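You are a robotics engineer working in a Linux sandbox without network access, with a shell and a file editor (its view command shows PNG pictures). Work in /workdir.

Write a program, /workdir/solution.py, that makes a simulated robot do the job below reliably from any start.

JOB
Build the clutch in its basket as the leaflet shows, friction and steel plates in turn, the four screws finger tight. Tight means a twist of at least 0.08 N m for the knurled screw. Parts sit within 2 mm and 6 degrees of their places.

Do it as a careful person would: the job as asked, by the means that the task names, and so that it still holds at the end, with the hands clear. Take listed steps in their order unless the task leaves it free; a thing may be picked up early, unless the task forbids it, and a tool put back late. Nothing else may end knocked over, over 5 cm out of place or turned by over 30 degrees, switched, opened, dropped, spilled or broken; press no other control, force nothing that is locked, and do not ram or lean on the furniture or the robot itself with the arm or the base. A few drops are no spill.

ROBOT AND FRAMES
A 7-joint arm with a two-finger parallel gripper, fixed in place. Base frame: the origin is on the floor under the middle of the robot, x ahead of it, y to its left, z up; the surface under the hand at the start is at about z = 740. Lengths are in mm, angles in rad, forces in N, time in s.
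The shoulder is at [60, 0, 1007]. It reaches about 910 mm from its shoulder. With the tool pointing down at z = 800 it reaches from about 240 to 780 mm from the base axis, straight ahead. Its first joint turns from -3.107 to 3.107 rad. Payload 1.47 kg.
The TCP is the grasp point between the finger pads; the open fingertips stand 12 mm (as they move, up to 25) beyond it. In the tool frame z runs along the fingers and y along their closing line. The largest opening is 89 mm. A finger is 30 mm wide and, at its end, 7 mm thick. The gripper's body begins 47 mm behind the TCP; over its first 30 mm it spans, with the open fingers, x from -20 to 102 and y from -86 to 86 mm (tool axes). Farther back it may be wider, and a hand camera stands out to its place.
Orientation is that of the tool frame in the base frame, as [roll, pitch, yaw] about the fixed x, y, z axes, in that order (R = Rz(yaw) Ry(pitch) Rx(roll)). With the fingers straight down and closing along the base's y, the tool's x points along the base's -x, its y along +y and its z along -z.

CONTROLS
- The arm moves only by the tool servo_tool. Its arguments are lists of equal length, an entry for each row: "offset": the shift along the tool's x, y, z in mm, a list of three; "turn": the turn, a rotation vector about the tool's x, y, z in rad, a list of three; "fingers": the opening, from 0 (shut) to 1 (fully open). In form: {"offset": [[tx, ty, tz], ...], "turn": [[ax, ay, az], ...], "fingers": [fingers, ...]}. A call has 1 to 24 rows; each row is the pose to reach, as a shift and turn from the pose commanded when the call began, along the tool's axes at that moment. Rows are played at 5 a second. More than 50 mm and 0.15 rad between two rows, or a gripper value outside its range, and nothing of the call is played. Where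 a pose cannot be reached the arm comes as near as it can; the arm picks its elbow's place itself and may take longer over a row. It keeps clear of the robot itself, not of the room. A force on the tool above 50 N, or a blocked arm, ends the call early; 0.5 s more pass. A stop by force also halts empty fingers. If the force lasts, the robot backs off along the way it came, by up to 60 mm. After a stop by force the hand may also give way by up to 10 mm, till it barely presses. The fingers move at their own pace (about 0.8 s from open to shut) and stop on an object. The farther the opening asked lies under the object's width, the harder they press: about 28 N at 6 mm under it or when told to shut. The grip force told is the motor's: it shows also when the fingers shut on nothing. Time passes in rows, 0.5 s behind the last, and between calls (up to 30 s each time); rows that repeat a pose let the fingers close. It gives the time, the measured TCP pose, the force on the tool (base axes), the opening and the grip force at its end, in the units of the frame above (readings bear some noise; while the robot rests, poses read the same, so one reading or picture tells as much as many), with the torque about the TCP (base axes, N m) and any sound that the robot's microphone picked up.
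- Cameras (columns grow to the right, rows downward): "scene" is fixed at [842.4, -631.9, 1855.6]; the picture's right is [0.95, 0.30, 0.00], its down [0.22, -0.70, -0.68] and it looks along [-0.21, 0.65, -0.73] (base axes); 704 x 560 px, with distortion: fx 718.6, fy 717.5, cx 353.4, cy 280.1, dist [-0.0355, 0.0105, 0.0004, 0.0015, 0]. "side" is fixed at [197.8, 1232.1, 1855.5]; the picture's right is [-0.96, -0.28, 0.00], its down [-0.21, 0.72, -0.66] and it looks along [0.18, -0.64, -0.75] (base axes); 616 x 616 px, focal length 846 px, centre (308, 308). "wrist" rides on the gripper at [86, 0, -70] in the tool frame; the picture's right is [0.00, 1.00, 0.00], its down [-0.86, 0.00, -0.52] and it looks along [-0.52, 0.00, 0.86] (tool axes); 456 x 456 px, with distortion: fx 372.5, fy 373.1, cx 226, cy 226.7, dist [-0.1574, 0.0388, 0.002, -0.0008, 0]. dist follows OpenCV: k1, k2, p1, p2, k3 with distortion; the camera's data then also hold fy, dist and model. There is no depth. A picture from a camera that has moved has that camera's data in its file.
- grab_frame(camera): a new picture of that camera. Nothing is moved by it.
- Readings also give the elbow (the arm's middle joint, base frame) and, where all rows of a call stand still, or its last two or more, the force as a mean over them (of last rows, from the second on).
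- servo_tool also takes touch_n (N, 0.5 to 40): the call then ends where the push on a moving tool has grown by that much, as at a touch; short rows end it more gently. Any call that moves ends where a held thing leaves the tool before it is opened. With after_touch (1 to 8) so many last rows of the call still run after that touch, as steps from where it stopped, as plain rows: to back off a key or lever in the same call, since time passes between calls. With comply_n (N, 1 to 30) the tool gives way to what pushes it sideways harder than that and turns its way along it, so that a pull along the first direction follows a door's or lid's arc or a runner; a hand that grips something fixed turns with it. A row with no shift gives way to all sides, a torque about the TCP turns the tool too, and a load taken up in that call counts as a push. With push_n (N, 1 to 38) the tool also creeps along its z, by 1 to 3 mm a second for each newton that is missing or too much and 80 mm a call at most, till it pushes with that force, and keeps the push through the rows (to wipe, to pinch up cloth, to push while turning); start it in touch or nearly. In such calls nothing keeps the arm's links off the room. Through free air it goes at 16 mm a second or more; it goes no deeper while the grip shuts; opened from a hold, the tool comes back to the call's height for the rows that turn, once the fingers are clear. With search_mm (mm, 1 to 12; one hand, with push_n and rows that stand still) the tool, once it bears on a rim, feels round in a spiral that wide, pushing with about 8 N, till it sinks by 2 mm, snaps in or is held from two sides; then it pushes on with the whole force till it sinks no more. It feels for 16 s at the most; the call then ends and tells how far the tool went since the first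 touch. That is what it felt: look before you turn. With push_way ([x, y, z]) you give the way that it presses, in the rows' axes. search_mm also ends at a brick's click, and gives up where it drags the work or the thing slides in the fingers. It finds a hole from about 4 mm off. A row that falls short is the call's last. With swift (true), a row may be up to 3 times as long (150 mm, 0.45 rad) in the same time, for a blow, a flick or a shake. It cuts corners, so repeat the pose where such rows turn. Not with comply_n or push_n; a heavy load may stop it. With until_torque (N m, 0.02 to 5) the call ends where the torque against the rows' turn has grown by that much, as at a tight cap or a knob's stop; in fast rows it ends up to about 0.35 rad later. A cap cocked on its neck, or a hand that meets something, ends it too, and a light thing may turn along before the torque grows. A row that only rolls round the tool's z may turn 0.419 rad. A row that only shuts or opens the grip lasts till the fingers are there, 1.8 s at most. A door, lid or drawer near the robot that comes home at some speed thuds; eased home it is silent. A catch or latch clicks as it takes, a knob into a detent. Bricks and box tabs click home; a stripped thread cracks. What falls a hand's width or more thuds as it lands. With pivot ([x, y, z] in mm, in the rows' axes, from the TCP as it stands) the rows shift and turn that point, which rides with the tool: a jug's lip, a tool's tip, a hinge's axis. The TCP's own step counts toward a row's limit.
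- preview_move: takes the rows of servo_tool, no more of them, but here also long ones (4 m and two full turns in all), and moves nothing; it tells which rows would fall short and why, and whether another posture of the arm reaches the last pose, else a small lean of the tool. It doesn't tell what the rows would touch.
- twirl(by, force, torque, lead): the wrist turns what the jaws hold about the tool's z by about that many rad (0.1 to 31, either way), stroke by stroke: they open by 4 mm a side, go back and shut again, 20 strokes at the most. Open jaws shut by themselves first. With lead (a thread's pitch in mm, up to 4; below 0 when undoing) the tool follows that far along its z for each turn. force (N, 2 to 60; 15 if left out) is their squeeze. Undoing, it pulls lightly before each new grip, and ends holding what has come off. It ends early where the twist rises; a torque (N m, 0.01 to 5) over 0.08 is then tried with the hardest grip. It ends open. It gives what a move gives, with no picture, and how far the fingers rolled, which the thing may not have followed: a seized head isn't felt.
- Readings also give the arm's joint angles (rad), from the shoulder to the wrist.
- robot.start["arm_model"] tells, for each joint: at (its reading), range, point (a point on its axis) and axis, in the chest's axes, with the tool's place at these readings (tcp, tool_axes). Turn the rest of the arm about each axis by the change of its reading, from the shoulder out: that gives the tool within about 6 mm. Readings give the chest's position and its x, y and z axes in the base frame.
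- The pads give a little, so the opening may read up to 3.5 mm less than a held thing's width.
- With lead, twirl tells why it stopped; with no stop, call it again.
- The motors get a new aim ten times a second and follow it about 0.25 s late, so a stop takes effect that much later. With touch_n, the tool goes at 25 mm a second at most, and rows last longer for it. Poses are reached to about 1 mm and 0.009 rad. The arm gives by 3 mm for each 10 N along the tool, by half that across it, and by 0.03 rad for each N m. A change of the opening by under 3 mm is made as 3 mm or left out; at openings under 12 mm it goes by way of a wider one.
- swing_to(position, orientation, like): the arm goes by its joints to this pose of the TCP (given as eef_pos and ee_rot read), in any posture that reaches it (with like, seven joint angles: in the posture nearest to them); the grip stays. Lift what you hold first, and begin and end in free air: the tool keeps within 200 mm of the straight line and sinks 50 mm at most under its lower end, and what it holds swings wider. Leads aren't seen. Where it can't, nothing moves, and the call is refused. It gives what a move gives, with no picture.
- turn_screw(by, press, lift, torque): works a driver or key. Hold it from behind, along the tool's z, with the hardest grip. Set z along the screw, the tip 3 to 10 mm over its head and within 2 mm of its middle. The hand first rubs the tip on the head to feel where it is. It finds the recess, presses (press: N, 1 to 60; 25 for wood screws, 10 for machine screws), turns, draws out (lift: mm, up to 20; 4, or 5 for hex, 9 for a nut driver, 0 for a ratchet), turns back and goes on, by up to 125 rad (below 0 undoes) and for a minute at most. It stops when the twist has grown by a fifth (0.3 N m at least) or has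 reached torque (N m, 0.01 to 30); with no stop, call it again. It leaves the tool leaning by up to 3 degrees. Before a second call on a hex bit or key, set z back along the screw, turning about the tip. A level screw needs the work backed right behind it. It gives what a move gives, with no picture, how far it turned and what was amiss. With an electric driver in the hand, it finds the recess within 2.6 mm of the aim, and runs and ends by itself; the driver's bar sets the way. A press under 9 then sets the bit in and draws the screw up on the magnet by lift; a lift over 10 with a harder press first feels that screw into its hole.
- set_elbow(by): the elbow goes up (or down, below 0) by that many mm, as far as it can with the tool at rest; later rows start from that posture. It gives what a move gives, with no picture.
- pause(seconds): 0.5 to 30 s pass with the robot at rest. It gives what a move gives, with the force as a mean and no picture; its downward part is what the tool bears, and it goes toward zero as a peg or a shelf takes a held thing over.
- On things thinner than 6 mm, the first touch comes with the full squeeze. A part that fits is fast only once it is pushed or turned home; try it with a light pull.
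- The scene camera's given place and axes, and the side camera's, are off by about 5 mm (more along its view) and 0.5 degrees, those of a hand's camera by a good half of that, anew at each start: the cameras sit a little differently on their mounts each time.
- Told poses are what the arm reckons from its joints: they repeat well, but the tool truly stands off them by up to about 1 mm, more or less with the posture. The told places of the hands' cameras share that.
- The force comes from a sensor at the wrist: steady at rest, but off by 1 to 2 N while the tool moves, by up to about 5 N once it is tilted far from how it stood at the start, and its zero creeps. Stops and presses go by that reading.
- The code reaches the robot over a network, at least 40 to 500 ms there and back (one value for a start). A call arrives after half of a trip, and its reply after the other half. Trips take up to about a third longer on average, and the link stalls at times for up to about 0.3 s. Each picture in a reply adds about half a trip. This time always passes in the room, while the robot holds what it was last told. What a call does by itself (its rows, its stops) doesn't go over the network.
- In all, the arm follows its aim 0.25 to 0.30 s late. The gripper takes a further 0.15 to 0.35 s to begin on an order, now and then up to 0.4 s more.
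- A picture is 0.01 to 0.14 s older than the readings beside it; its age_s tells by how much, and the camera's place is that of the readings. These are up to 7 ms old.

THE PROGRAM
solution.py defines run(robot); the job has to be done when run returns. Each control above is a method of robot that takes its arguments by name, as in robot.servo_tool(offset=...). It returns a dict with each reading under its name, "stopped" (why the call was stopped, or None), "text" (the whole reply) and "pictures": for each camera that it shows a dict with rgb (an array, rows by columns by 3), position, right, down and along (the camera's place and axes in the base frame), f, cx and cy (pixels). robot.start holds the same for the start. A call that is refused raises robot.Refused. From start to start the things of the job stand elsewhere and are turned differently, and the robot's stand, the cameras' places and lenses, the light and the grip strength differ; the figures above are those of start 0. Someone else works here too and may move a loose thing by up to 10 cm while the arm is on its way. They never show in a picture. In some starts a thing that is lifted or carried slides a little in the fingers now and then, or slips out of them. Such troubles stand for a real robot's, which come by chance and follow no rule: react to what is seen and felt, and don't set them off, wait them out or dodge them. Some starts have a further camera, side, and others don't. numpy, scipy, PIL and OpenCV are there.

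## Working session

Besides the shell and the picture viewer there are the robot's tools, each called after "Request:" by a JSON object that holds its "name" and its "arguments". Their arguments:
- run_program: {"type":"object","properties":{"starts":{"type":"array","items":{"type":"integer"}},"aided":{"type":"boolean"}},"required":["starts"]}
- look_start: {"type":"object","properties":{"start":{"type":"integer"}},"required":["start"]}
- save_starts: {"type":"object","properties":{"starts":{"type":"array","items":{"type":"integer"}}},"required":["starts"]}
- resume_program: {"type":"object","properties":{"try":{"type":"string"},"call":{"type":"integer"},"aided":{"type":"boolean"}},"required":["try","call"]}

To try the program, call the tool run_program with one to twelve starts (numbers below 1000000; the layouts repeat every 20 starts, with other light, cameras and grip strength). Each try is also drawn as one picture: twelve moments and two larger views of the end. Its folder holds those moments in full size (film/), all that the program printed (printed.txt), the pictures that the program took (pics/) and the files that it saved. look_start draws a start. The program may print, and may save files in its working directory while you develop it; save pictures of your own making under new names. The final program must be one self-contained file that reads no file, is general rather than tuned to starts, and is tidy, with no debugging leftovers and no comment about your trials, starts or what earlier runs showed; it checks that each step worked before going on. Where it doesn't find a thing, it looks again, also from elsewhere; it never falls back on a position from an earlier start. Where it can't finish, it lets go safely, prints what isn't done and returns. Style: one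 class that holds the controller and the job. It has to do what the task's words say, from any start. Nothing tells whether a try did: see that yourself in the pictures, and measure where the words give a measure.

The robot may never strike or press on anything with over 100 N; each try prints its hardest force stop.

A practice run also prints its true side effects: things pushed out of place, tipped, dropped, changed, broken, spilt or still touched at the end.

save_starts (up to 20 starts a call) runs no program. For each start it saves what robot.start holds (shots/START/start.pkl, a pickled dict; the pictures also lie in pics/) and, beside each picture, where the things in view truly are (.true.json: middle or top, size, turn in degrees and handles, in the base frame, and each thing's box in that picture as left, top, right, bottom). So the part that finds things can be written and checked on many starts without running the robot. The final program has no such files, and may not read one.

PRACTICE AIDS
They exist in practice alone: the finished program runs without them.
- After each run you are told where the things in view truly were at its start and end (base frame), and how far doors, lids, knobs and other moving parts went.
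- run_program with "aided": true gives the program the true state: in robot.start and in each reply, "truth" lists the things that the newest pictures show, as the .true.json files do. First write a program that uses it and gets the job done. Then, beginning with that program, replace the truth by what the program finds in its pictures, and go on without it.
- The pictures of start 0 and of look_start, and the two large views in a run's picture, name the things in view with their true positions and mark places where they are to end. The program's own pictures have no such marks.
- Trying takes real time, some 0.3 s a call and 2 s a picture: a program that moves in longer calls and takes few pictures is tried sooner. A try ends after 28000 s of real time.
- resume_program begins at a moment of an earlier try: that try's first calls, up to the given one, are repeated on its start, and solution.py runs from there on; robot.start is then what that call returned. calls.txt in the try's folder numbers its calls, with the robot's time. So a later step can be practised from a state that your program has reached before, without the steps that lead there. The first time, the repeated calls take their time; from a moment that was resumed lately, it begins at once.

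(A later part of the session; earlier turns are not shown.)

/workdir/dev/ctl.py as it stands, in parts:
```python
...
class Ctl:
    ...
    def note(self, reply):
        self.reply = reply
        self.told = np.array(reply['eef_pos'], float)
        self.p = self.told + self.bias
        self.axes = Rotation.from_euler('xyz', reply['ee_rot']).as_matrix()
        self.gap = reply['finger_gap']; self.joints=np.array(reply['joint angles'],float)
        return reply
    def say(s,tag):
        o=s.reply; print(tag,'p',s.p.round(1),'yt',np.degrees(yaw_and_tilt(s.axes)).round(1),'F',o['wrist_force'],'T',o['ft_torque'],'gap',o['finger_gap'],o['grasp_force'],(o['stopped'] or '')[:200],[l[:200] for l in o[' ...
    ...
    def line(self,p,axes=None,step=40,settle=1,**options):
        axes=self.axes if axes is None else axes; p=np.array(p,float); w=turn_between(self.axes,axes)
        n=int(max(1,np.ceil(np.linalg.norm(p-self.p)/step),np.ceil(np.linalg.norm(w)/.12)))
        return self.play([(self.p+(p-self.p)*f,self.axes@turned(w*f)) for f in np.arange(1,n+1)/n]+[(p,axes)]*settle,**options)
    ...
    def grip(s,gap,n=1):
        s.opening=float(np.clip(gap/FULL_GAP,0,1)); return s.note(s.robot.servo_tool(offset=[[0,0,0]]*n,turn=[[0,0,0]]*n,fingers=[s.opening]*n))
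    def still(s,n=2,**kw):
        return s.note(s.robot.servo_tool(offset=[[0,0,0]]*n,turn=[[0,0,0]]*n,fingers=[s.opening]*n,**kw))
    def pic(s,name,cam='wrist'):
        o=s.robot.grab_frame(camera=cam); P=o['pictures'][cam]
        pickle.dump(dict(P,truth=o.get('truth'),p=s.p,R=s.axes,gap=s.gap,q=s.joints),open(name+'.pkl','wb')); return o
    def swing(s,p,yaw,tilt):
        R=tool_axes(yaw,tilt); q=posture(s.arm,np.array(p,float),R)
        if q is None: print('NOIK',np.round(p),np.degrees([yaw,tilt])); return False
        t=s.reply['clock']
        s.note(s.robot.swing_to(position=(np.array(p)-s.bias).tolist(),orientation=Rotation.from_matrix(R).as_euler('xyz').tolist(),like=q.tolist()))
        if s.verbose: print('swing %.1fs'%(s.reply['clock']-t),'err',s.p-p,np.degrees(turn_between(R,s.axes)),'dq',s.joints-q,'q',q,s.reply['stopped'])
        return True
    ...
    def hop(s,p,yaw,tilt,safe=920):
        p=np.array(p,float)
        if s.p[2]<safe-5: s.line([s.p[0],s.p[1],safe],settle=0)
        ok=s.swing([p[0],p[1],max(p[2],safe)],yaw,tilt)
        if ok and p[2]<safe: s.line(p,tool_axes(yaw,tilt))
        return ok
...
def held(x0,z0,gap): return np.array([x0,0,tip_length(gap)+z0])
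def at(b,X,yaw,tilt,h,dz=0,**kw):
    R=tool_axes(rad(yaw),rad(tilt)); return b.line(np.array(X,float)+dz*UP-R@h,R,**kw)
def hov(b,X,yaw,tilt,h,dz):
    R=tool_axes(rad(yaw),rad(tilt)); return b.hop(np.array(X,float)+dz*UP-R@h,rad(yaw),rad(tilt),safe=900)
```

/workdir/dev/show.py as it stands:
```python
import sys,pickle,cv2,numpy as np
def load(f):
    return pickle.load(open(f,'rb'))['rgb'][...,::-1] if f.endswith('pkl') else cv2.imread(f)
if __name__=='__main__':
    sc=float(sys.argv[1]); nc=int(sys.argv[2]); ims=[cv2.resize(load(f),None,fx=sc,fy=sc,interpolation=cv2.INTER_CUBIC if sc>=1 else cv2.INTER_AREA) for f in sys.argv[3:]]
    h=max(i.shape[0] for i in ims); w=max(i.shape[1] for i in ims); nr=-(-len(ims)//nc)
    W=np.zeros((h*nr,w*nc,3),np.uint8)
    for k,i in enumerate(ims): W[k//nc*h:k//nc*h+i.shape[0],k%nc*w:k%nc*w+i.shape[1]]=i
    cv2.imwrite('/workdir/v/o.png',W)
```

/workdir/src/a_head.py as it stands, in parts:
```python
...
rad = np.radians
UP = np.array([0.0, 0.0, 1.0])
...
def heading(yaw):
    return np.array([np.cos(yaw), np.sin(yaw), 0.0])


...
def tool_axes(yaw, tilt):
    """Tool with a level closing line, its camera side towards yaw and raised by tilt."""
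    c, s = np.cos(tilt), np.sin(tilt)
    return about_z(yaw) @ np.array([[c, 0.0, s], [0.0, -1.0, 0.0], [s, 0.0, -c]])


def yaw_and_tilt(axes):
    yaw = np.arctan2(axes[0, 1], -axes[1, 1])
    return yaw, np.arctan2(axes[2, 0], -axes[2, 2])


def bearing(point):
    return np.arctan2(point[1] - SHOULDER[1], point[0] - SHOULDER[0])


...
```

View /workdir/v/o.png

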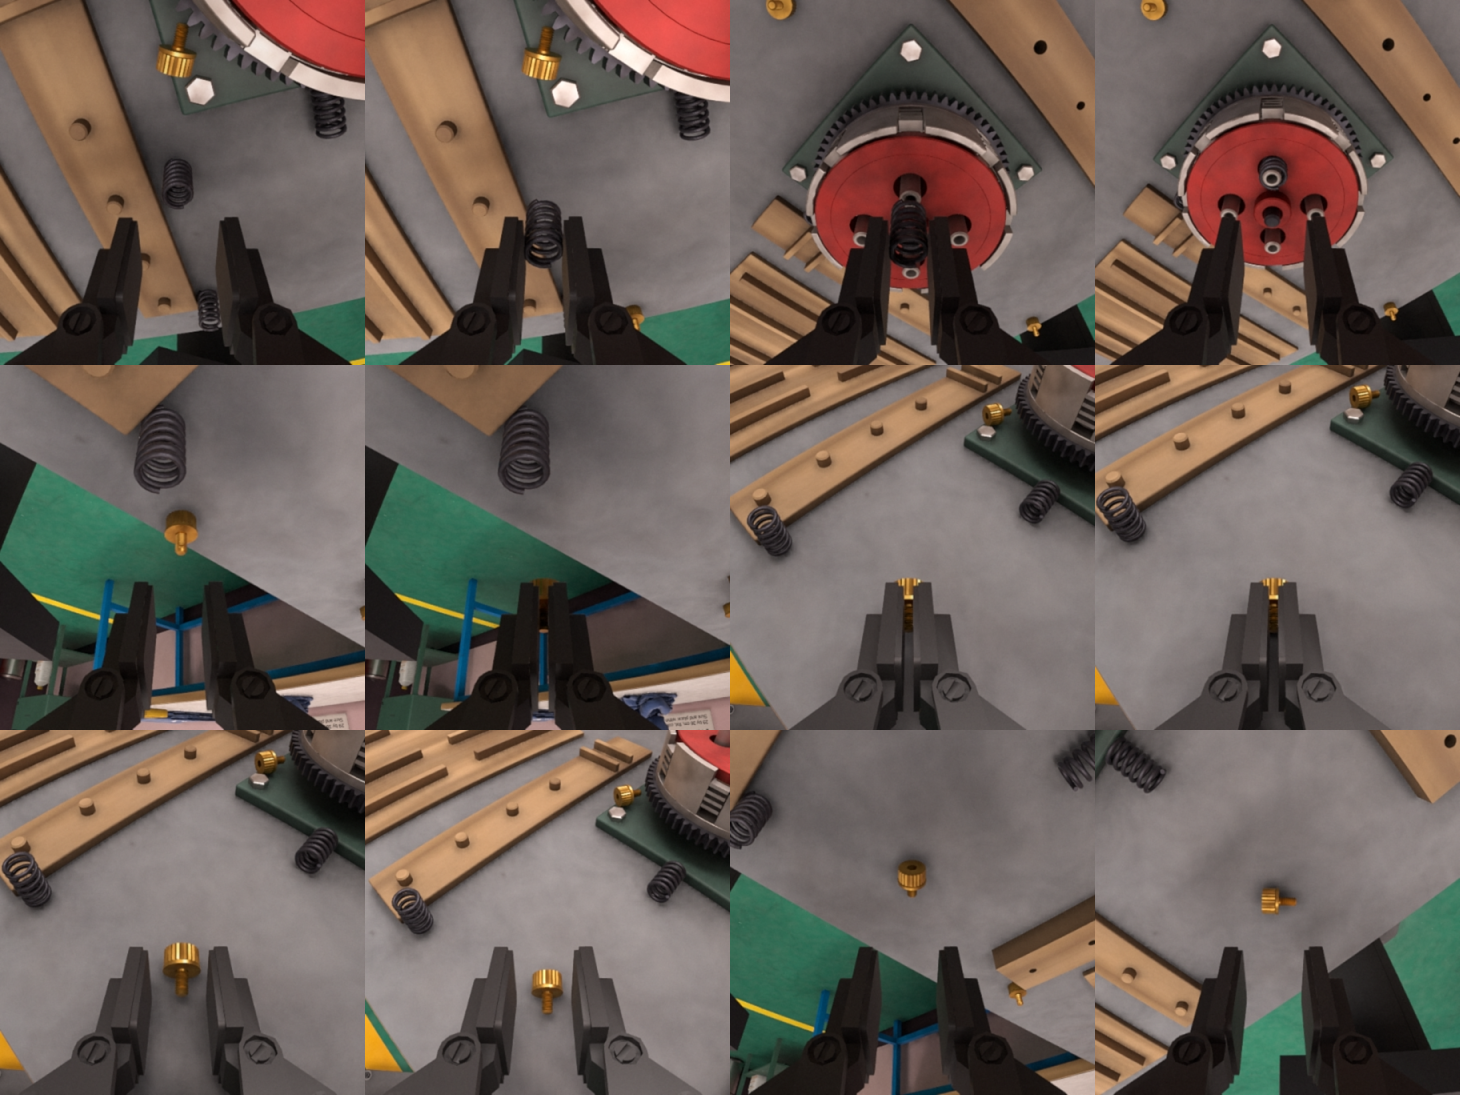

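```bash
cd /workdir; tail -2 runs/014_start0/calls.txt; cat >> dev/ctl.py <<'E'
def tru(b,name):
    o=b.pic(name); print('   ',name,[(t['name'][:1],t['centre'],t['yaw'],t['tilt']) for t in o['truth'] if t['name'] in('knurled screw','clutch spring') and np.linalg.norm(np.array(t['centre'])-b.p)<110])
E
cat > dev/e5.py <<'E'
def run(robot):
    b=Ctl(robot); b.bias=np.array([0.3,1.15,-0.5]); b.note(b.reply)
    C=np.array([587.0,362.0,0]); post=[C+26.95*heading(k*np.pi/2) for k in range(4)]
    b.grip(30); S=[440.2,226.2,747.7]; h=held(-9,-5.3,16.5)
    hov(b,S,99,-5,h,30); at(b,S,99,-5,h,touch_n=4,step=3); b.say('a0'); b.grip(0,2); b.say('a'); print(b.p+b.axes@h); at(b,S,99,-5,h,40); tru(b,'a1')
    P=post[0]+[0,0,830+15.7]; hov(b,P,95,85,h,6); tru(b,'a2'); at(b,P,95,85,h,-11,touch_n=3,step=1); b.say('down'); print(b.p+b.axes@h-P); tru(b,'a3')
    b.grip(26); tru(b,'a4'); b.line(b.p+40*UP); tru(b,'a5')
    h=held(0,0,16.5); hov(b,P,0,0,h,30); tru(b,'a6')
E
cat src/a_head.py src/b_arm.py dev/ctl.py dev/e5.py > solution.py
```

```text
302 402.1 s servo_tool
303 402.2 s grab_frame
```

Request:
{"name": "resume_program", "arguments": {"try": "014_start0", "call": 303, "aided": true}}

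```text
start 0: the program ran to its end; ended at 431 s after 21 calls; force stops 0; side effects: none; picture: runs/015_start0/film.png
truly, at the start (base frame, mm): thrust washer middle [503.0, 457.0, 758.0], turned -45.0 degrees; clutch hub middle [473.0, 243.0, 761.0], turned -142.0 degrees; friction plate middle [184.0, 523.0, 757.0], turned -25.0 degrees; steel plate middle [694.0, 108.0, 757.0], turned -46.0 degrees; friction plate middle [283.0, 416.0, 757.0], turned -21.0 degrees; steel plate middle [795.0, 2.0, 757.0], turned -39.0 degrees; friction plate middle [299.0, 629.0, 757.0], turned -17.0 degrees; steel plate middle [908.0, 110.0, 757.0], turned -32.0 degrees; friction plate middle [397.0, 521.0, 757.0], turned -13.0 degrees; push pin middle [726.0, 386.0, 763.0], turned -107.0 degrees; thrust bearing middle [719.0, 317.0, 769.0], turned -45.0 degrees; pressure plate middle [807.0, 216.0, 761.0], turned -41.0 degrees; clutch spring middle [449.0, 345.0, 755.0], turned 54.0 degrees; clutch spring middle [562.0, 434.0, 765.0], turned 96.0 degrees; clutch spring middle [520.0, 292.0, 751.0], turned 139.0 degrees; clutch spring middle [360.0, 268.0, 755.0], turned 86.0 degrees
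truly, at the end (base frame, mm): clutch hub middle [587.0, 361.0, 809.0], turned -134.0 degrees; friction plate middle [587.0, 360.0, 803.0], turned -90.0 degrees; friction plate middle [587.0, 361.0, 798.0], turned -90.0 degrees; friction plate middle [587.0, 360.0, 808.0], turned -90.0 degrees; friction plate middle [587.0, 361.0, 794.0], turned -45.0 degrees; push pin middle [587.0, 361.0, 812.0], turned -93.0 degrees; pressure plate middle [587.0, 361.0, 812.0], turned -45.0 degrees; clutch spring middle [614.0, 362.0, 814.0], turned 28.0 degrees; clutch spring middle [562.0, 434.0, 765.0], turned 96.0 degrees; clutch spring middle [524.0, 296.0, 749.0], turned 139.0 degrees; clutch spring middle [360.0, 268.0, 755.0], turned 86.0 degrees; knurled screw middle [614.0, 361.0, 835.0], turned 110.0 degrees; knurled screw middle [542.0, 81.0, 751.0], turned 71.0 degrees; knurled screw middle [510.0, 380.0, 758.0], turned -163.0 degrees; knurled screw middle [707.0, 443.0, 751.0], turned -109.0 degrees; screw rack middle [630.0, 228.0, 755.0], turned -45.0 degrees
a0 p [438.1 237.6 766.8] yt [98.8 -4.9] F [0.0, 0.0, 0.3] T [0.0, 0.01, 0.0] gap 30.0 0.1  []
a p [438.2 237.8 767. ] yt [98.8 -4.9] F [0.1, 0.1, 0.7] T [-0.01, 0.0, -0.01] gap 16.1 28.0  []
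[439.87 227.23 748.19]
    a1 [('c', [360.0, 268.0, 755.0], 86.0, 0), ('k', [441.0, 219.0, 788.0], -162.0, 92)]
    a2 [('c', [614.0, 360.0, 814.0], 23.0, 0), ('k', [612.0, 362.0, 846.0], 109.0, 3)]
down p [615.9 343.2 851.9] yt [95.2 85. ] F [1.8, 0.2, -0.1] T [0.16, 0.05, 0.19] gap 16.1 28.1 stopped in row 15: the force on the tool changed by as much as was asked; the commanded pose now lies on the row's line, as far along as the tool got []
[ 0.26 -0.13 -4.49]
    a3 [('c', [614.0, 360.0, 814.0], 24.0, 0), ('k', [614.0, 361.0, 835.0], 109.0, 0)]
    a4 [('c', [614.0, 360.0, 814.0], 24.0, 0), ('k', [614.0, 361.0, 835.0], 109.0, 0)]
    a5 [('c', [614.0, 360.0, 814.0], 24.0, 0), ('k', [614.0, 361.0, 835.0], 109.0, 0)]
    a6 [('c', [614.0, 362.0, 814.0], 28.0, 0), ('k', [614.0, 361.0, 835.0], 110.0, 0)]
```

```bash
cd /workdir; python3 dev/show.py 1 3 runs/015_start0/a{1,2,3,4,5,6}.pkl; tail -1 runs/015_start0/calls.txt
```

```text
324 431.1 s grab_frame
```

View /workdir/v/o.png

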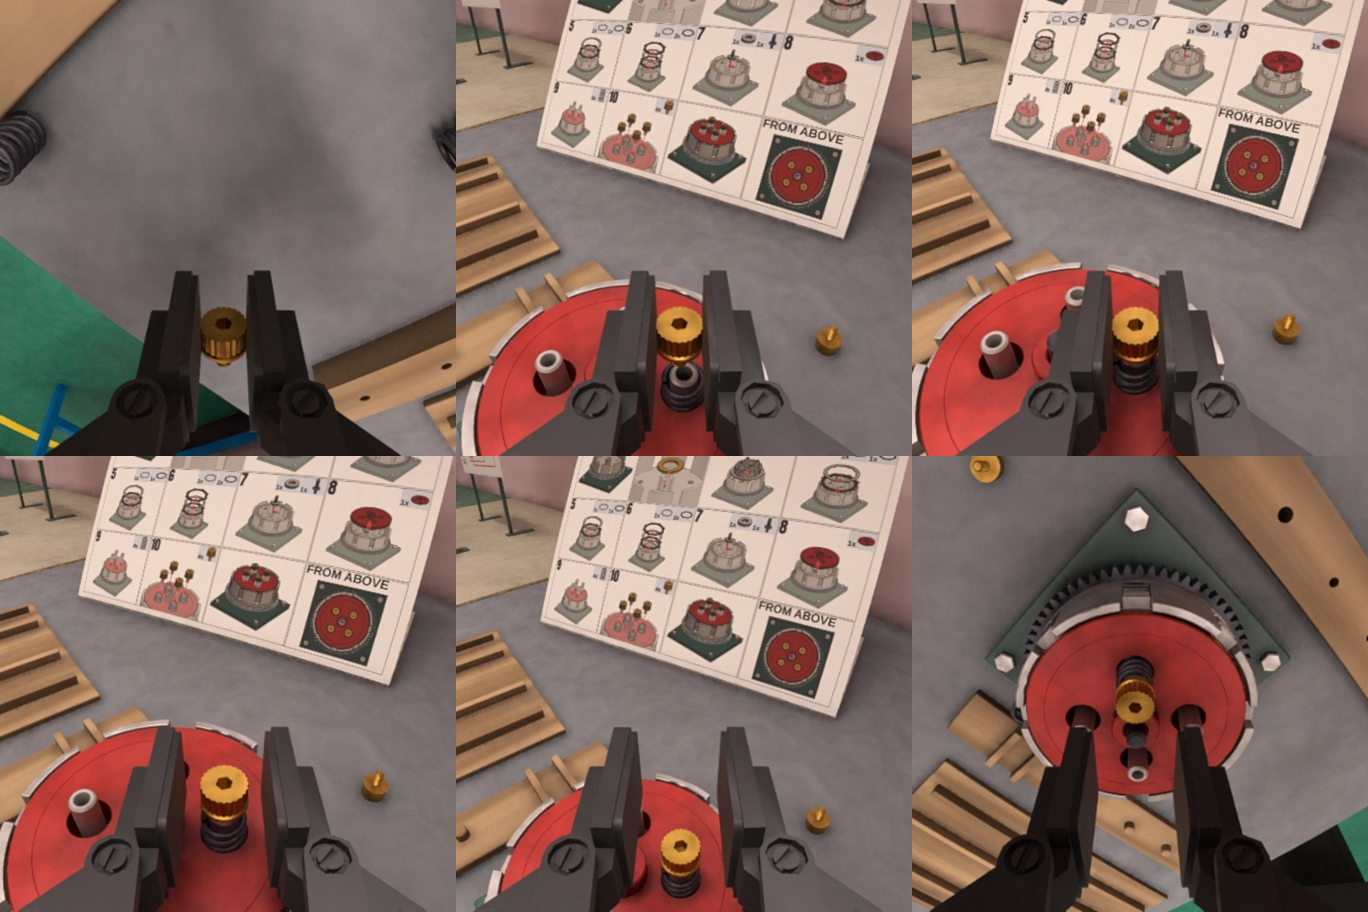

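```bash
cd /workdir; cat > dev/e6.py <<'E'
def run(robot):
    b=Ctl(robot); b.bias=np.array([0.3,1.15,-0.5]); b.note(b.reply)
    C=np.array([587.0,362.0,0]); post=[C+26.95*heading(k*np.pi/2) for k in range(4)]
    P=post[0]+[0,0,841]; h=held(0,0,16.5); b.grip(25)
    at(b,P,0,0,h,touch_n=3,step=3); b.say('down')
    for i in range(5):
        t=time.time(); c=b.reply['clock']
        b.note(robot.twirl(by=14,force=15,torque=.12,lead=1.0)); b.say('tw'); print(b.reply['clock']-c,time.time()-t,b.joints); tru(b,'t%d'%i)
        if b.reply['stopped']: print(b.reply['text']); break
    print(b.reply.keys())
E
cat src/a_head.py src/b_arm.py dev/ctl.py dev/e6.py > solution.py; sed -i 's/l\[:200\]/l[:400]/' solution.py
```

```text
(no output)
```

Request:
{"name": "resume_program", "arguments": {"try": "015_start0", "call": 324, "aided": true}}

```text
start 0: the program ran to its end; ended at 601 s after 8 calls; force stops 0; side effects: cl screw0 is still touched; picture: runs/016_start0/film.png
truly, at the start (base frame, mm): thrust washer middle [503.0, 457.0, 758.0], turned -45.0 degrees; clutch hub middle [473.0, 243.0, 761.0], turned -142.0 degrees; friction plate middle [184.0, 523.0, 757.0], turned -25.0 degrees; steel plate middle [694.0, 108.0, 757.0], turned -46.0 degrees; friction plate middle [283.0, 416.0, 757.0], turned -21.0 degrees; steel plate middle [795.0, 2.0, 757.0], turned -39.0 degrees; friction plate middle [299.0, 629.0, 757.0], turned -17.0 degrees; steel plate middle [908.0, 110.0, 757.0], turned -32.0 degrees; friction plate middle [397.0, 521.0, 757.0], turned -13.0 degrees; push pin middle [726.0, 386.0, 763.0], turned -107.0 degrees; thrust bearing middle [719.0, 317.0, 769.0], turned -45.0 degrees; pressure plate middle [807.0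, 216.0, 761.0], turned -41.0 degrees; clutch spring middle [449.0, 345.0, 755.0], turned 54.0 degrees; clutch spring middle [562.0, 434.0, 765.0], turned 96.0 degrees; clutch spring middle [520.0, 292.0, 751.0], turned 139.0 degrees; clutch spring middle [360.0, 268.0, 755.0], turned 86.0 degrees
truly, at the end (base frame, mm): clutch hub middle [587.0, 361.0, 809.0], turned -135.0 degrees; friction plate middle [587.0, 361.0, 803.0], turned -90.0 degrees; friction plate middle [587.0, 361.0, 798.0], turned -90.0 degrees; friction plate middle [586.0, 361.0, 808.0], turned -90.0 degrees; friction plate middle [587.0, 361.0, 794.0], turned -45.0 degrees; push pin middle [587.0, 361.0, 812.0], turned -95.0 degrees; pressure plate middle [586.0, 361.0, 812.0], turned -45.0 degrees; clutch spring middle [613.0, 361.0, 814.0], turned 22.0 degrees; clutch spring middle [562.0, 434.0, 765.0], turned 96.0 degrees; clutch spring middle [524.0, 296.0, 749.0], turned 139.0 degrees; clutch spring middle [360.0, 268.0, 755.0], turned 86.0 degrees; knurled screw middle [614.0, 361.0, 829.0], turned 118.0 degrees; knurled screw middle [542.0, 81.0, 751.0], turned 71.0 degrees; knurled screw middle [510.0, 380.0, 758.0], turned -163.0 degrees; knurled screw middle [707.0, 443.0, 751.0], turned -109.0 degrees; screw rack middle [630.0, 228.0, 755.0], turned -45.0 degrees
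down p [614.4 362.3 866. ] yt [-0.   0.1] F [0.0, -0.1, 0.5] T [0.0, 0.03, 0.01] gap 25.9 0.0  []
tw p [613.7 362.2 864.8] yt [-82.3  -0.6] F [0.0, -0.1, 0.2] T [0.01, 0.03, 0.0] gap 24.4 0.0  ['fingers rolled: 13.998', 'strokes: 6']
50.69999999999999 168.67758226394653 [ 0.7   0.76 -0.2   1.25  0.16  1.13  1.93]
    t0 [('c', [614.0, 361.0, 814.0], 22.0, 0), ('k', [614.0, 361.0, 833.0], 27.0, 0)]
tw p [613.5 361.8 862.4] yt [15.2  0.9] F [0.2, -0.1, 0.2] T [0.02, 0.03, 0.0] gap 24.4 0.1  ['fingers rolled: 13.998', 'strokes: 6']
59.10000000000002 155.8720462322235 [ 0.48  0.75  0.13  1.28 -0.08  1.1   0.35]
    t1 [('c', [614.0, 361.0, 814.0], 22.0, 0), ('k', [613.0, 361.0, 831.0], -56.0, 0)]
tw p [613.4 362.3 863.8] yt [59.2  1.2] F [0.4, -0.1, 1.1] T [0.02, 0.05, -0.01] gap 0.0 22.9 the grip shut on nothing ['fingers rolled: 9.355', 'strokes: 5']
55.5 145.18022847175598 [ 0.39  0.78  0.28  1.24 -0.17  1.14 -0.37]
    t2 [('c', [613.0, 361.0, 814.0], 22.0, 0), ('k', [614.0, 361.0, 829.0], 118.0, 0)]
clock: 600.6
eef_pos: [613.1, 361.2, 864.3]
ee_rot: [-3.115, -0.021, 1.033]
wrist_force: [0.4, -0.1, 1.1]
mean force: [0.29, 0.09, 2.26]
ft_torque: [0.02, 0.05, -0.01]
finger_gap: 0.0
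grasp_force: 22.9
joint angles: [0.389, 0.775, 0.276, 1.244, -0.175, 1.14, -0.374]
elbow: [278.0, 105.0, 1181.1]
chest position: [-0.1, -0.1, 1007.0]
chest axes: [[1.0, 0.0, 0.0], [0.0, 1.0, 0.0], [0.0, 0.0, 1.0]]
stops so far: 1, the hardest at 50 N
fingers rolled: 9.355
strokes: 5
stopped: the grip shut on nothing
dict_keys(['stopped', 'text', 'clock', 'eef_pos', 'ee_rot', 'wrist_force', 'mean force', 'ft_torque', 'finger_gap', 'grasp_force', 'joint angles', 'elbow', 'chest position', 'chest axes', 'stops so far', 'fingers rolled', 'strokes', 'truth', 'pictures'])
```

```bash
cd /workdir; cat runs/016_start0/printed.txt | cut -c1-700 | head -8
```

```text
down p [614.4 362.3 866. ] yt [-0.   0.1] F [0.0, -0.1, 0.5] T [0.0, 0.03, 0.01] gap 25.9 0.0  []
tw p [613.7 362.2 864.8] yt [-82.3  -0.6] F [0.0, -0.1, 0.2] T [0.01, 0.03, 0.0] gap 24.4 0.0  ['fingers rolled: 13.998', 'strokes: 6']
50.69999999999999 168.67758226394653 [ 0.7   0.76 -0.2   1.25  0.16  1.13  1.93]
    t0 [('c', [614.0, 361.0, 814.0], 22.0, 0), ('k', [614.0, 361.0, 833.0], 27.0, 0)]
tw p [613.5 361.8 862.4] yt [15.2  0.9] F [0.2, -0.1, 0.2] T [0.02, 0.03, 0.0] gap 24.4 0.1  ['fingers rolled: 13.998', 'strokes: 6']
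59.10000000000002 155.8720462322235 [ 0.48  0.75  0.13  1.28 -0.08  1.1   0.35]
    t1 [('c', [614.0, 361.0, 814.0], 22.0, 0), ('k', [613.0, 361.0, 831.0], -56.0, 0)]
tw p [613.4 362.3 863.8] yt [59.2  1.2] F [0.4, -0.1, 1.1] T [0.02, 0.05, -0.01] gap 0.0 22.9 the grip shut on nothing ['fingers rolled: 9.355', 'strokes: 5']
```

```bash
cd /workdir; cat > dev/e7.py <<'E'
def run(robot):
    b=Ctl(robot); b.bias=np.array([0.3,1.15,-0.5]); b.note(b.reply)
    C=np.array([587.0,362.0,0]); post=[C+26.95*heading(k*np.pi/2) for k in range(4)]
    P=post[0]+[0,0,837.5+25]; b.grip(22); az=bearing(P)
    def roll(by,dz,gap,step=.41,pre=0,**kw):
        n=int(np.ceil(abs(by)/step)); f=np.r_[np.zeros(pre),np.arange(1,n+1)/n]
        d=b.axes.T@(np.array([P[0],P[1],P[2]+dz])-b.p) if 0 else np.array([0,0,dz])
        t=time.time(); c=b.reply['clock']; y=yaw_and_tilt(b.axes)[0]
        b.note(robot.servo_tool(offset=[(d*k).tolist() for k in f],turn=[[0,0,by*k] for k in f],fingers=[gap/88.8]*len(f),**kw)); b.say('roll %.1f/%.1f'%(b.reply['clock']-c,time.time()-t)); print('    ',b.joints)
    t=time.time(); b.swing(P+8*UP,az+2.75,0); print('swing',time.time()-t); b.line(P,touch_n=3,step=3); b.say('down')
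    for i in range(8):
        try: roll(5.5,0.87 if i%2 else 0,11,pre=2,until_torque=.1)
        except robot.Refused as e: print('refused',e); roll(5.5,0,11,pre=2,until_torque=.1)
        if b.reply['stopped']: break
        roll(-5.5,0,22,pre=2); tru(b,'t%d'%i); 
        b.line(P,tool_axes(az+2.75,0),settle=0)
    b.still(3); b.say('rest'); tru(b,'u')
    for k in range(4):
        roll(.1,0,11,step=.05,pre=0)
    tru(b,'v')
E
cat src/a_head.py src/b_arm.py dev/ctl.py dev/e7.py > solution.py
```

```text
(no output)
```

Request:
{"name": "resume_program", "arguments": {"try": "015_start0", "call": 324, "aided": true}}

```text
start 0: the program ran to its end; ended at 513 s after 35 calls; force stops 0; side effects: none; picture: runs/017_start0/film.png
truly, at the start (base frame, mm): thrust washer middle [503.0, 457.0, 758.0], turned -45.0 degrees; clutch hub middle [473.0, 243.0, 761.0], turned -142.0 degrees; friction plate middle [184.0, 523.0, 757.0], turned -25.0 degrees; steel plate middle [694.0, 108.0, 757.0], turned -46.0 degrees; friction plate middle [283.0, 416.0, 757.0], turned -21.0 degrees; steel plate middle [795.0, 2.0, 757.0], turned -39.0 degrees; friction plate middle [299.0, 629.0, 757.0], turned -17.0 degrees; steel plate middle [908.0, 110.0, 757.0], turned -32.0 degrees; friction plate middle [397.0, 521.0, 757.0], turned -13.0 degrees; push pin middle [726.0, 386.0, 763.0], turned -107.0 degrees; thrust bearing middle [719.0, 317.0, 769.0], turned -45.0 degrees; pressure plate middle [807.0, 216.0, 761.0], turned -41.0 degrees; clutch spring middle [449.0, 345.0, 755.0], turned 54.0 degrees; clutch spring middle [562.0, 434.0, 765.0], turned 96.0 degrees; clutch spring middle [520.0, 292.0, 751.0], turned 139.0 degrees; clutch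 spring middle [360.0, 268.0, 755.0], turned 86.0 degrees
truly, at the end (base frame, mm): clutch hub middle [587.0, 361.0, 809.0], turned -135.0 degrees; friction plate middle [587.0, 361.0, 803.0], turned -90.0 degrees; friction plate middle [587.0, 361.0, 798.0], turned -90.0 degrees; friction plate middle [587.0, 361.0, 808.0], turned -90.0 degrees; friction plate middle [587.0, 361.0, 794.0], turned -45.0 degrees; push pin middle [587.0, 361.0, 812.0], turned -95.0 degrees; pressure plate middle [587.0, 361.0, 812.0], turned -45.0 degrees; clutch spring middle [614.0, 361.0, 814.0], turned 22.0 degrees; clutch spring middle [562.0, 434.0, 765.0], turned 96.0 degrees; clutch spring middle [524.0, 296.0, 749.0], turned 139.0 degrees; clutch spring middle [360.0, 268.0, 755.0], turned 86.0 degrees; knurled screw middle [614.0, 361.0, 829.0], turned 114.0 degrees; knurled screw middle [542.0, 81.0, 751.0], turned 71.0 degrees; knurled screw middle [510.0, 380.0, 758.0], turned -163.0 degrees; knurled screw middle [707.0, 443.0, 751.0], turned -109.0 degrees; screw rack middle [630.0, 228.0, 755.0], turned -45.0 degrees
3.0], -115.0, 0)]
roll 5.6/22.9 p [613.6 361.2 861.3] yt [-124.8   -0.3] F [-0.5, 0.4, -0.1] T [-0.02, 0.05, 0.0] gap 16.1 16.6  []
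     [ 1.09  0.95 -0.87  1.21  0.71  1.28  2.42]
roll 4.3/5.4 p [613.6 360.8 861.1] yt [-169.3   -0.1] F [-0.1, 0.1, 0.2] T [0.0, 0.01, -0.01] gap 21.6 0.1  []
     [ 0.56  0.76  0.03  1.24 -0.03  1.13 -2.74]
    t3 [('c', [614.0, 361.0, 814.0], 22.0, 0), ('k', [614.0, 360.0, 832.0], -70.0, 0)]
roll 5.6/26.6 p [614.  362.5 862.4] yt [-124.6   -0.2] F [0.0, -0.1, 0.2] T [0.02, 0.09, -0.01] gap 15.6 17.7  []
     [ 1.09  0.96 -0.89  1.19  0.73  1.3   2.41]
roll 4.4/4.7 p [614.6 362.2 863.4] yt [-169.5    0.1] F [0.1, 0.1, -0.2] T [-0.01, 0.04, 0.0] gap 22.1 0.0  []
     [ 0.54  0.77  0.06  1.22 -0.04  1.15 -2.73]
    t4 [('c', [614.0, 361.0, 814.0], 22.0, 0), ('k', [614.0, 361.0, 831.0], -21.0, 0)]
roll 5.1/20.9 p [613.3 361.8 861. ] yt [-124.3   -0.1] F [-0.5, -0.7, 0.4] T [-0.04, 0.05, 0.0] gap 16.1 18.1  []
     [ 1.09  0.96 -0.88  1.21  0.72  1.28  2.41]
roll 4.2/6.1 p [614.1 361.5 861.1] yt [-169.2   -0.2] F [0.1, -0.1, 0.1] T [0.02, 0.03, -0.01] gap 22.1 0.1  []
     [ 0.55  0.76  0.04  1.24 -0.03  1.13 -2.74]
    t5 [('c', [614.0, 361.0, 814.0], 23.0, 0), ('k', [614.0, 361.0, 830.0], 23.0, 0)]
roll 4.3/19.7 p [613.8 363.3 861.9] yt [-80.5   0. ] F [0.4, 1.0, 0.2] T [0.0, 0.01, -0.06] gap 15.6 18.0 stopped in row 15: the torque grew by the amount asked; the commanded pose is now the measured one []
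     [ 1.03  0.91 -0.76  1.2   0.61  1.25  1.69]
rest p [613.8 362.3 861.8] yt [-80.5  -0.1] F [0.2, -0.1, 0.2] T [0.02, 0.04, 0.0] gap 22.1 0.1  []
    u [('c', [614.0, 361.0, 814.0], 23.0, 0), ('k', [614.0, 361.0, 829.0], 115.0, 0)]
roll 1.2/3.2 p [613.7 362.2 862. ] yt [-86.2   0. ] F [-0.3, -0.5, 0.6] T [-0.02, 0.04, 0.04] gap 15.6 17.6  []
     [ 1.03  0.92 -0.77  1.2   0.62  1.25  1.78]
roll 1.0/4.9 p [614.7 362.2 864.2] yt [-86.8  -0.1] F [1.1, 0.4, 1.1] T [-0.06, 0.05, 0.01] gap 10.8 0.1 stopped in row 1: the held thing left the tool; the commanded pose is now the measured one []
     [ 1.04  0.91 -0.77  1.2   0.62  1.25  1.8 ]
roll 1.0/4.3 p [614.3 362.  864.2] yt [-92.6  -0.1] F [0.0, 0.1, 0.3] T [-0.02, 0.03, 0.0] gap 10.8 0.1  []
     [ 1.04  0.92 -0.79  1.2   0.63  1.26  1.89]
roll 1.0/2.7 p [614.3 362.2 864.3] yt [-98.3  -0.1] F [0.1, 0.1, 0.2] T [-0.01, 0.03, 0.0] gap 10.8 0.2  []
     [ 1.05  0.92 -0.8   1.2   0.64  1.26  1.99]
    v [('c', [614.0, 361.0, 814.0], 22.0, 0), ('k', [614.0, 361.0, 829.0], 114.0, 0)]
```

```bash
cd /workdir; cat runs/017_start0/printed.txt | cut -c1-260 | head -34
```

```text
swing 2.809147357940674
down p [613.3 362.  862. ] yt [-169.3    0. ] F [0.1, 0.1, 0.6] T [-0.02, 0.03, 0.01] gap 22.1 0.0  []
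roll 5.0/26.3 p [613.3 361.5 861.1] yt [-124.4   -0. ] F [-0.2, -0.3, 0.5] T [0.0, 0.03, -0.02] gap 15.6 17.6  []
     [ 1.09  0.96 -0.88  1.2   0.71  1.28  2.41]
roll 5.0/5.6 p [613.1 362.5 861.5] yt [-169.2   -0.1] F [0.1, 0.0, 0.5] T [0.01, 0.04, 0.0] gap 22.1 0.1  []
     [ 0.53  0.77  0.07  1.24 -0.06  1.14 -2.72]
    t0 [('c', [614.0, 361.0, 814.0], 22.0, 0), ('k', [614.0, 361.0, 834.0], 155.0, 0)]
roll 5.4/25.6 p [614.5 362.2 861.4] yt [-124.7   -0.2] F [-0.1, 1.1, 0.4] T [0.04, 0.03, 0.0] gap 16.1 18.7  []
     [ 1.08  0.96 -0.88  1.2   0.72  1.29  2.42]
roll 4.0/4.6 p [613.8 361.  861.2] yt [-169.    0.] F [-0.1, -0.3, 0.4] T [0.02, 0.0, -0.01] gap 22.1 0.0  []
     [ 0.55  0.77  0.04  1.24 -0.03  1.14 -2.74]
    t1 [('c', [614.0, 360.0, 814.0], 22.0, 0), ('k', [614.0, 360.0, 833.0], -161.0, 0)]
roll 5.6/27.6 p [614.4 362.3 862.8] yt [-124.9   -0.2] F [0.3, -0.3, 0.3] T [-0.02, 0.02, 0.01] gap 15.6 17.2  []
     [ 1.09  0.96 -0.89  1.19  0.73  1.3   2.42]
roll 4.2/4.6 p [614.2 363.3 863.2] yt [-169.3    0.2] F [0.3, 0.0, -0.2] T [-0.01, 0.08, 0.0] gap 21.6 0.1  []
     [ 0.53  0.78  0.07  1.22 -0.05  1.15 -2.72]
    t2 [('c', [614.0, 361.0, 814.0], 22.0, 0), ('k', [614.0, 361.0, 833.0], -115.0, 0)]
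roll 5.6/22.9 p [613.6 361.2 861.3] yt [-124.8   -0.3] F [-0.5, 0.4, -0.1] T [-0.02, 0.05, 0.0] gap 16.1 16.6  []
     [ 1.09  0.95 -0.87  1.21  0.71  1.28  2.42]
roll 4.3/5.4 p [613.6 360.8 861.1] yt [-169.3   -0.1] F [-0.1, 0.1, 0.2] T [0.0, 0.01, -0.01] gap 21.6 0.1  []
     [ 0.56  0.76  0.03  1.24 -0.03  1.13 -2.74]
    t3 [('c', [614.0, 361.0, 814.0], 22.0, 0), ('k', [614.0, 360.0, 832.0], -70.0, 0)]
roll 5.6/26.6 p [614.  362.5 862.4] yt [-124.6   -0.2] F [0.0, -0.1, 0.2] T [0.02, 0.09, -0.01] gap 15.6 17.7  []
     [ 1.09  0.96 -0.89  1.19  0.73  1.3   2.41]
roll 4.4/4.7 p [614.6 362.2 863.4] yt [-169.5    0.1] F [0.1, 0.1, -0.2] T [-0.01, 0.04, 0.0] gap 22.1 0.0  []
     [ 0.54  0.77  0.06  1.22 -0.04  1.15 -2.73]
    t4 [('c', [614.0, 361.0, 814.0], 22.0, 0), ('k', [614.0, 361.0, 831.0], -21.0, 0)]
roll 5.1/20.9 p [613.3 361.8 861. ] yt [-124.3   -0.1] F [-0.5, -0.7, 0.4] T [-0.04, 0.05, 0.0] gap 16.1 18.1  []
     [ 1.09  0.96 -0.88  1.21  0.72  1.28  2.41]
roll 4.2/6.1 p [614.1 361.5 861.1] yt [-169.2   -0.2] F [0.1, -0.1, 0.1] T [0.02, 0.03, -0.01] gap 22.1 0.1  []
     [ 0.55  0.76  0.04  1.24 -0.03  1.13 -2.74]
    t5 [('c', [614.0, 361.0, 814.0], 23.0, 0), ('k', [614.0, 361.0, 830.0], 23.0, 0)]
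roll 4.3/19.7 p [613.8 363.3 861.9] yt [-80.5   0. ] F [0.4, 1.0, 0.2] T [0.0, 0.01, -0.06] gap 15.6 18.0 stopped in row 15: the torque grew by the amount asked; the commanded pose is now the measured one []
     [ 1.03  0.91 -0.76  1.2   0.61  1.25  1.69]
```

```bash
cd /workdir; tail -8 runs/017_start0/calls.txt | tr '\n' ';'; cat > dev/e8.py <<'E'
def run(robot):
    b=Ctl(robot); b.bias=np.array([0.3,1.15,-0.5]); b.note(b.reply); t0=time.time()
    C=np.array([587.0,362.0,0]); post=[C+26.95*heading(k*np.pi/2) for k in range(4)]
    P=post[0]+[0,0,832+25]; b.grip(24); b.line(b.p+15*UP,settle=0)
    b.swing(P+20*UP,rad(15),0); b.line(P,touch_n=3,step=3); b.say('down'); b.grip(0,1); b.still(2); b.say('shut')
    for k in range(5):
        b.note(robot.servo_tool(offset=[[0,0,0]]*3,turn=[[0,0,.03]]*3,fingers=[0]*3)); print(k,np.degrees(yaw_and_tilt(b.axes)).round(1),b.reply['ft_torque'],b.reply['wrist_force'],b.gap,b.reply['stopped'],b.reply.get('sound')); tru(b,'k')
        if abs(b.reply['ft_torque'][2])>.22: break
    b.grip(24); tru(b,'k'); b.line(b.p+40*UP); print(time.time()-t0)
    b.grip(30); S=[360,269,763]; h=held(0,0,17)
    hov(b,S,120,0,h,30); at(b,S,120,0,h,touch_n=4,step=3); b.grip(8,1); b.say('sp'); at(b,S,120,0,h,40); tru(b,'s1')
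    P=post[2]+[1.3,0,830+23]; hov(b,P,0,0,h,4); tru(b,'s2'); at(b,P,0,0,h,-10,touch_n=4,step=3); b.say('sp down'); tru(b,'s3'); b.grip(26); b.line(b.p+40*UP); tru(b,'s4'); print(time.time()-t0)
    S=np.array([524,297,748])-5*heading(rad(49)); h=held(0,-5,17)
    hov(b,S,49,0,h,30); at(b,S,49,0,h,touch_n=4,step=3); b.say('sl0'); b.grip(8,1); b.say('sl'); at(b,S,49,0,h,40); tru(b,'l1')
    P=post[3]+[0,0,830+10]; hov(b,P,90,88,h,8); tru(b,'l2'); at(b,P,90,88,h,-6,touch_n=4,step=2); b.say('sl down'); tru(b,'l3'); b.grip(22); b.line(b.p+40*UP); tru(b,'l4'); print(time.time()-t0)
E
cat src/a_head.py src/b_arm.py dev/ctl.py dev/e8.py > solution.py
```

```text
352 507.5 s servo_tool;353 508.9 s servo_tool;354 509.0 s grab_frame;355 510.1 s servo_tool;356 511.1 s servo_tool;357 512.1 s servo_tool;358 513.1 s servo_tool;359 513.2 s grab_frame;
```

Request:
{"name": "resume_program", "arguments": {"try": "017_start0", "call": 354, "aided": true}}

```text
start 0: the program ran to its end; ended at 570 s after 50 calls; force stops 0; side effects: none; picture: runs/018_start0/film.png
truly, at the start (base frame, mm): thrust washer middle [503.0, 457.0, 758.0], turned -45.0 degrees; clutch hub middle [473.0, 243.0, 761.0], turned -142.0 degrees; friction plate middle [184.0, 523.0, 757.0], turned -25.0 degrees; steel plate middle [694.0, 108.0, 757.0], turned -46.0 degrees; friction plate middle [283.0, 416.0, 757.0], turned -21.0 degrees; steel plate middle [795.0, 2.0, 757.0], turned -39.0 degrees; friction plate middle [299.0, 629.0, 757.0], turned -17.0 degrees; steel plate middle [908.0, 110.0, 757.0], turned -32.0 degrees; friction plate middle [397.0, 521.0, 757.0], turned -13.0 degrees; push pin middle [726.0, 386.0, 763.0], turned -107.0 degrees; thrust bearing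 middle [719.0, 317.0, 769.0], turned -45.0 degrees; pressure plate middle [807.0, 216.0, 761.0], turned -41.0 degrees; clutch spring middle [449.0, 345.0, 755.0], turned 54.0 degrees; clutch spring middle [562.0, 434.0, 765.0], turned 96.0 degrees; clutch spring middle [520.0, 292.0, 751.0], turned 139.0 degrees; clutch spring middle [360.0, 268.0, 755.0], turned 86.0 degrees
truly, at the end (base frame, mm): clutch hub middle [587.0, 361.0, 809.0], turned -135.0 degrees; friction plate middle [587.0, 361.0, 803.0], turned -90.0 degrees; friction plate middle [587.0, 361.0, 798.0], turned -90.0 degrees; friction plate middle [587.0, 361.0, 808.0], turned -90.0 degrees; friction plate middle [587.0, 361.0, 794.0], turned -45.0 degrees; push pin middle [587.0, 361.0, 812.0], turned -95.0 degrees; pressure plate middle [588.0, 361.0, 812.0], turned -45.0 degrees; clutch spring middle [614.0, 361.0, 814.0], turned 22.0 degrees; clutch spring middle [562.0, 434.0, 765.0], turned 96.0 degrees; clutch spring middle [587.0, 334.0, 814.0], turned 169.0 degrees; clutch spring middle [560.0, 361.0, 814.0], turned -36.0 degrees; knurled screw middle [614.0, 361.0, 829.0], turned 114.0 degrees; knurled screw middle [542.0, 81.0, 751.0], turned 71.0 degrees; knurled screw middle [510.0, 380.0, 758.0], turned -163.0 degrees; knurled screw middle [707.0, 443.0, 751.0], turned -109.0 degrees; screw rack middle [630.0, 228.0, 755.0], turned -45.0 degrees
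c', [614.0, 361.0, 814.0], 22.0, 0), ('k', [614.0, 360.0, 829.0], 113.0, 0)]
1 [11.7 -0.2] [0.0, 0.06, 0.07] [0.5, -0.6, 0.0] 15.6 None None
    k [('c', [614.0, 361.0, 815.0], 22.0, 1), ('k', [613.0, 361.0, 830.0], 113.0, 1)]
2 [10.  -0.2] [-0.03, 0.05, 0.08] [0.2, -0.4, -0.2] 15.6 None None
    k [('c', [614.0, 361.0, 815.0], 22.0, 0), ('k', [613.0, 360.0, 830.0], 113.0, 0)]
3 [8.2 0.2] [-0.03, 0.08, 0.07] [0.2, -0.3, -0.2] 15.6 None None
    k [('c', [614.0, 361.0, 815.0], 22.0, 1), ('k', [613.0, 360.0, 830.0], 113.0, 1)]
4 [6.5 0.2] [0.0, 0.03, 0.11] [0.7, -0.3, -0.2] 15.6 None None
    k [('c', [614.0, 361.0, 815.0], 22.0, 1), ('k', [613.0, 360.0, 830.0], 113.0, 1)]
    k [('c', [614.0, 361.0, 814.0], 22.0, 0), ('k', [614.0, 361.0, 829.0], 114.0, 0)]
61.65286207199097
sp p [360.  269.4 787.7] yt [120.2  -0.4] F [0.3, 0.1, 0.3] T [-0.02, 0.06, 0.0] gap 16.8 24.0  []
    s1 [('c', [360.0, 268.0, 796.0], 86.0, 1)]
    s2 [('c', [614.0, 361.0, 814.0], 22.0, 0), ('c', [561.0, 361.0, 849.0], -34.0, 1), ('k', [614.0, 361.0, 829.0], 114.0, 0)]
sp down p [561.3 362.3 877. ] yt [-0.2  0. ] F [0.3, 0.1, 0.3] T [-0.01, 0.06, -0.01] gap 16.8 23.6 stopped in row 5: the force on the tool changed by as much as was asked; the commanded pose now lies on the row's line, as far along as the tool got []
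    s3 [('c', [614.0, 361.0, 814.0], 22.0, 0), ('c', [562.0, 361.0, 844.0], -34.0, 1), ('k', [614.0, 361.0, 829.0], 114.0, 0)]
    s4 [('c', [561.0, 361.0, 814.0], -36.0, 0), ('k', [614.0, 361.0, 829.0], 114.0, 0)]
85.00691246986389
sl0 p [521.  293.2 769. ] yt [48.7  0.1] F [0.7, 0.3, 1.5] T [0.03, 0.0, -0.04] gap 25.9 0.0  []
sl p [520.7 293.  768.9] yt [48.7  0.1] F [-1.0, -0.7, 2.2] T [0.23, -0.21, 0.03] gap 16.8 22.0  []
    l1 [('c', [524.0, 296.0, 788.0], 139.0, 90), ('c', [561.0, 361.0, 814.0], -36.0, 0), ('k', [510.0, 380.0, 758.0], -163.0, 93)]
    l2 [('c', [614.0, 361.0, 814.0], 22.0, 0), ('c', [586.0, 335.0, 853.0], 166.0, 178), ('c', [561.0, 361.0, 814.0], -36.0, 0), ('k', [614.0, 361.0, 829.0], 114.0, 0)]
sl down p [587.  315.2 834.7] yt [90.  88.1] F [1.6, -0.1, -0.6] T [0.14, 0.02, 0.22] gap 16.8 22.0  []
    l3 [('c', [614.0, 361.0, 814.0], 22.0, 0), ('c', [587.0, 335.0, 840.0], 166.0, 178), ('c', [561.0, 361.0, 814.0], -36.0, 0), ('k', [614.0, 361.0, 829.0], 114.0, 0)]
    l4 [('c', [614.0, 361.0, 814.0], 22.0, 0), ('c', [587.0, 334.0, 814.0], 169.0, 180), ('c', [560.0, 361.0, 814.0], -36.0, 0), ('k', [614.0, 361.0, 829.0], 114.0, 0)]
110.50555872917175
```

```bash
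cd /workdir; cat runs/018_start0/printed.txt | cut -c1-260 | head -14
```

```text
down p [613.8 361.4 857.5] yt [15.  -0.1] F [0.2, 0.2, 0.1] T [-0.02, 0.06, -0.01] gap 24.8 0.0  []
shut p [613.7 362.  856.6] yt [15.  -0.2] F [-0.3, 0.8, 0.4] T [-0.01, 0.04, -0.02] gap 15.6 27.8  []
0 [13.6 -0.2] [-0.02, 0.03, 0.04] [0.3, -0.6, 0.1] 15.6 None None
    k [('c', [614.0, 361.0, 814.0], 22.0, 0), ('k', [614.0, 360.0, 829.0], 113.0, 0)]
1 [11.7 -0.2] [0.0, 0.06, 0.07] [0.5, -0.6, 0.0] 15.6 None None
    k [('c', [614.0, 361.0, 815.0], 22.0, 1), ('k', [613.0, 361.0, 830.0], 113.0, 1)]
2 [10.  -0.2] [-0.03, 0.05, 0.08] [0.2, -0.4, -0.2] 15.6 None None
    k [('c', [614.0, 361.0, 815.0], 22.0, 0), ('k', [613.0, 360.0, 830.0], 113.0, 0)]
3 [8.2 0.2] [-0.03, 0.08, 0.07] [0.2, -0.3, -0.2] 15.6 None None
    k [('c', [614.0, 361.0, 815.0], 22.0, 1), ('k', [613.0, 360.0, 830.0], 113.0, 1)]
4 [6.5 0.2] [0.0, 0.03, 0.11] [0.7, -0.3, -0.2] 15.6 None None
    k [('c', [614.0, 361.0, 815.0], 22.0, 1), ('k', [613.0, 360.0, 830.0], 113.0, 1)]
    k [('c', [614.0, 361.0, 814.0], 22.0, 0), ('k', [614.0, 361.0, 829.0], 114.0, 0)]
61.65286207199097
```

```bash
cd /workdir; cat > dev/e9.py <<'E'
def run(robot):
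    b=Ctl(robot); b.bias=np.array([0.3,1.15,-0.5]); b.note(b.reply); t0=time.time()
    C=np.array([587.0,362.0,0]); post=[C+26.95*heading(k*np.pi/2) for k in range(4)]
    P=post[0]+[0,0,832+25]
    def show(tag):
        o=b.reply; tr=[(t['centre'],t['yaw']) for t in b.pic('k')['truth'] if t['name'] in('knurled screw','clutch hub') and np.linalg.norm(np.array(t['centre'])-b.p)<70]
        print(tag,np.degrees(yaw_and_tilt(b.axes)).round(1),b.p[2],o['ft_torque'],o['wrist_force'],b.gap,(o['stopped'] or '')[:150],o.get('sound'),tr)
    b.hop(P+15*UP,rad(25),0,safe=880); b.grip(24); b.line(P,touch_n=3,step=3); show('down')
    b.note(robot.twirl(by=.8,force=30,torque=.15,lead=1.0)); show('twirl'); print(b.reply['text'][-200:])
    for T in (.12,.16,.2,.25):
        b.grip(22); b.line(P,tool_axes(rad(25),0)); b.grip(0)
        b.note(robot.servo_tool(offset=[[0,0,0]]*9,turn=[[0,0,.1*(k+1)] for k in range(9)],fingers=[0]*9,until_torque=T)); show('T%.2f'%T)
    b.grip(24); show('end'); b.line(b.p+40*UP); print(time.time()-t0)
E
cat src/a_head.py src/b_arm.py dev/ctl.py dev/e9.py > solution.py
```

```text
(no output)
```

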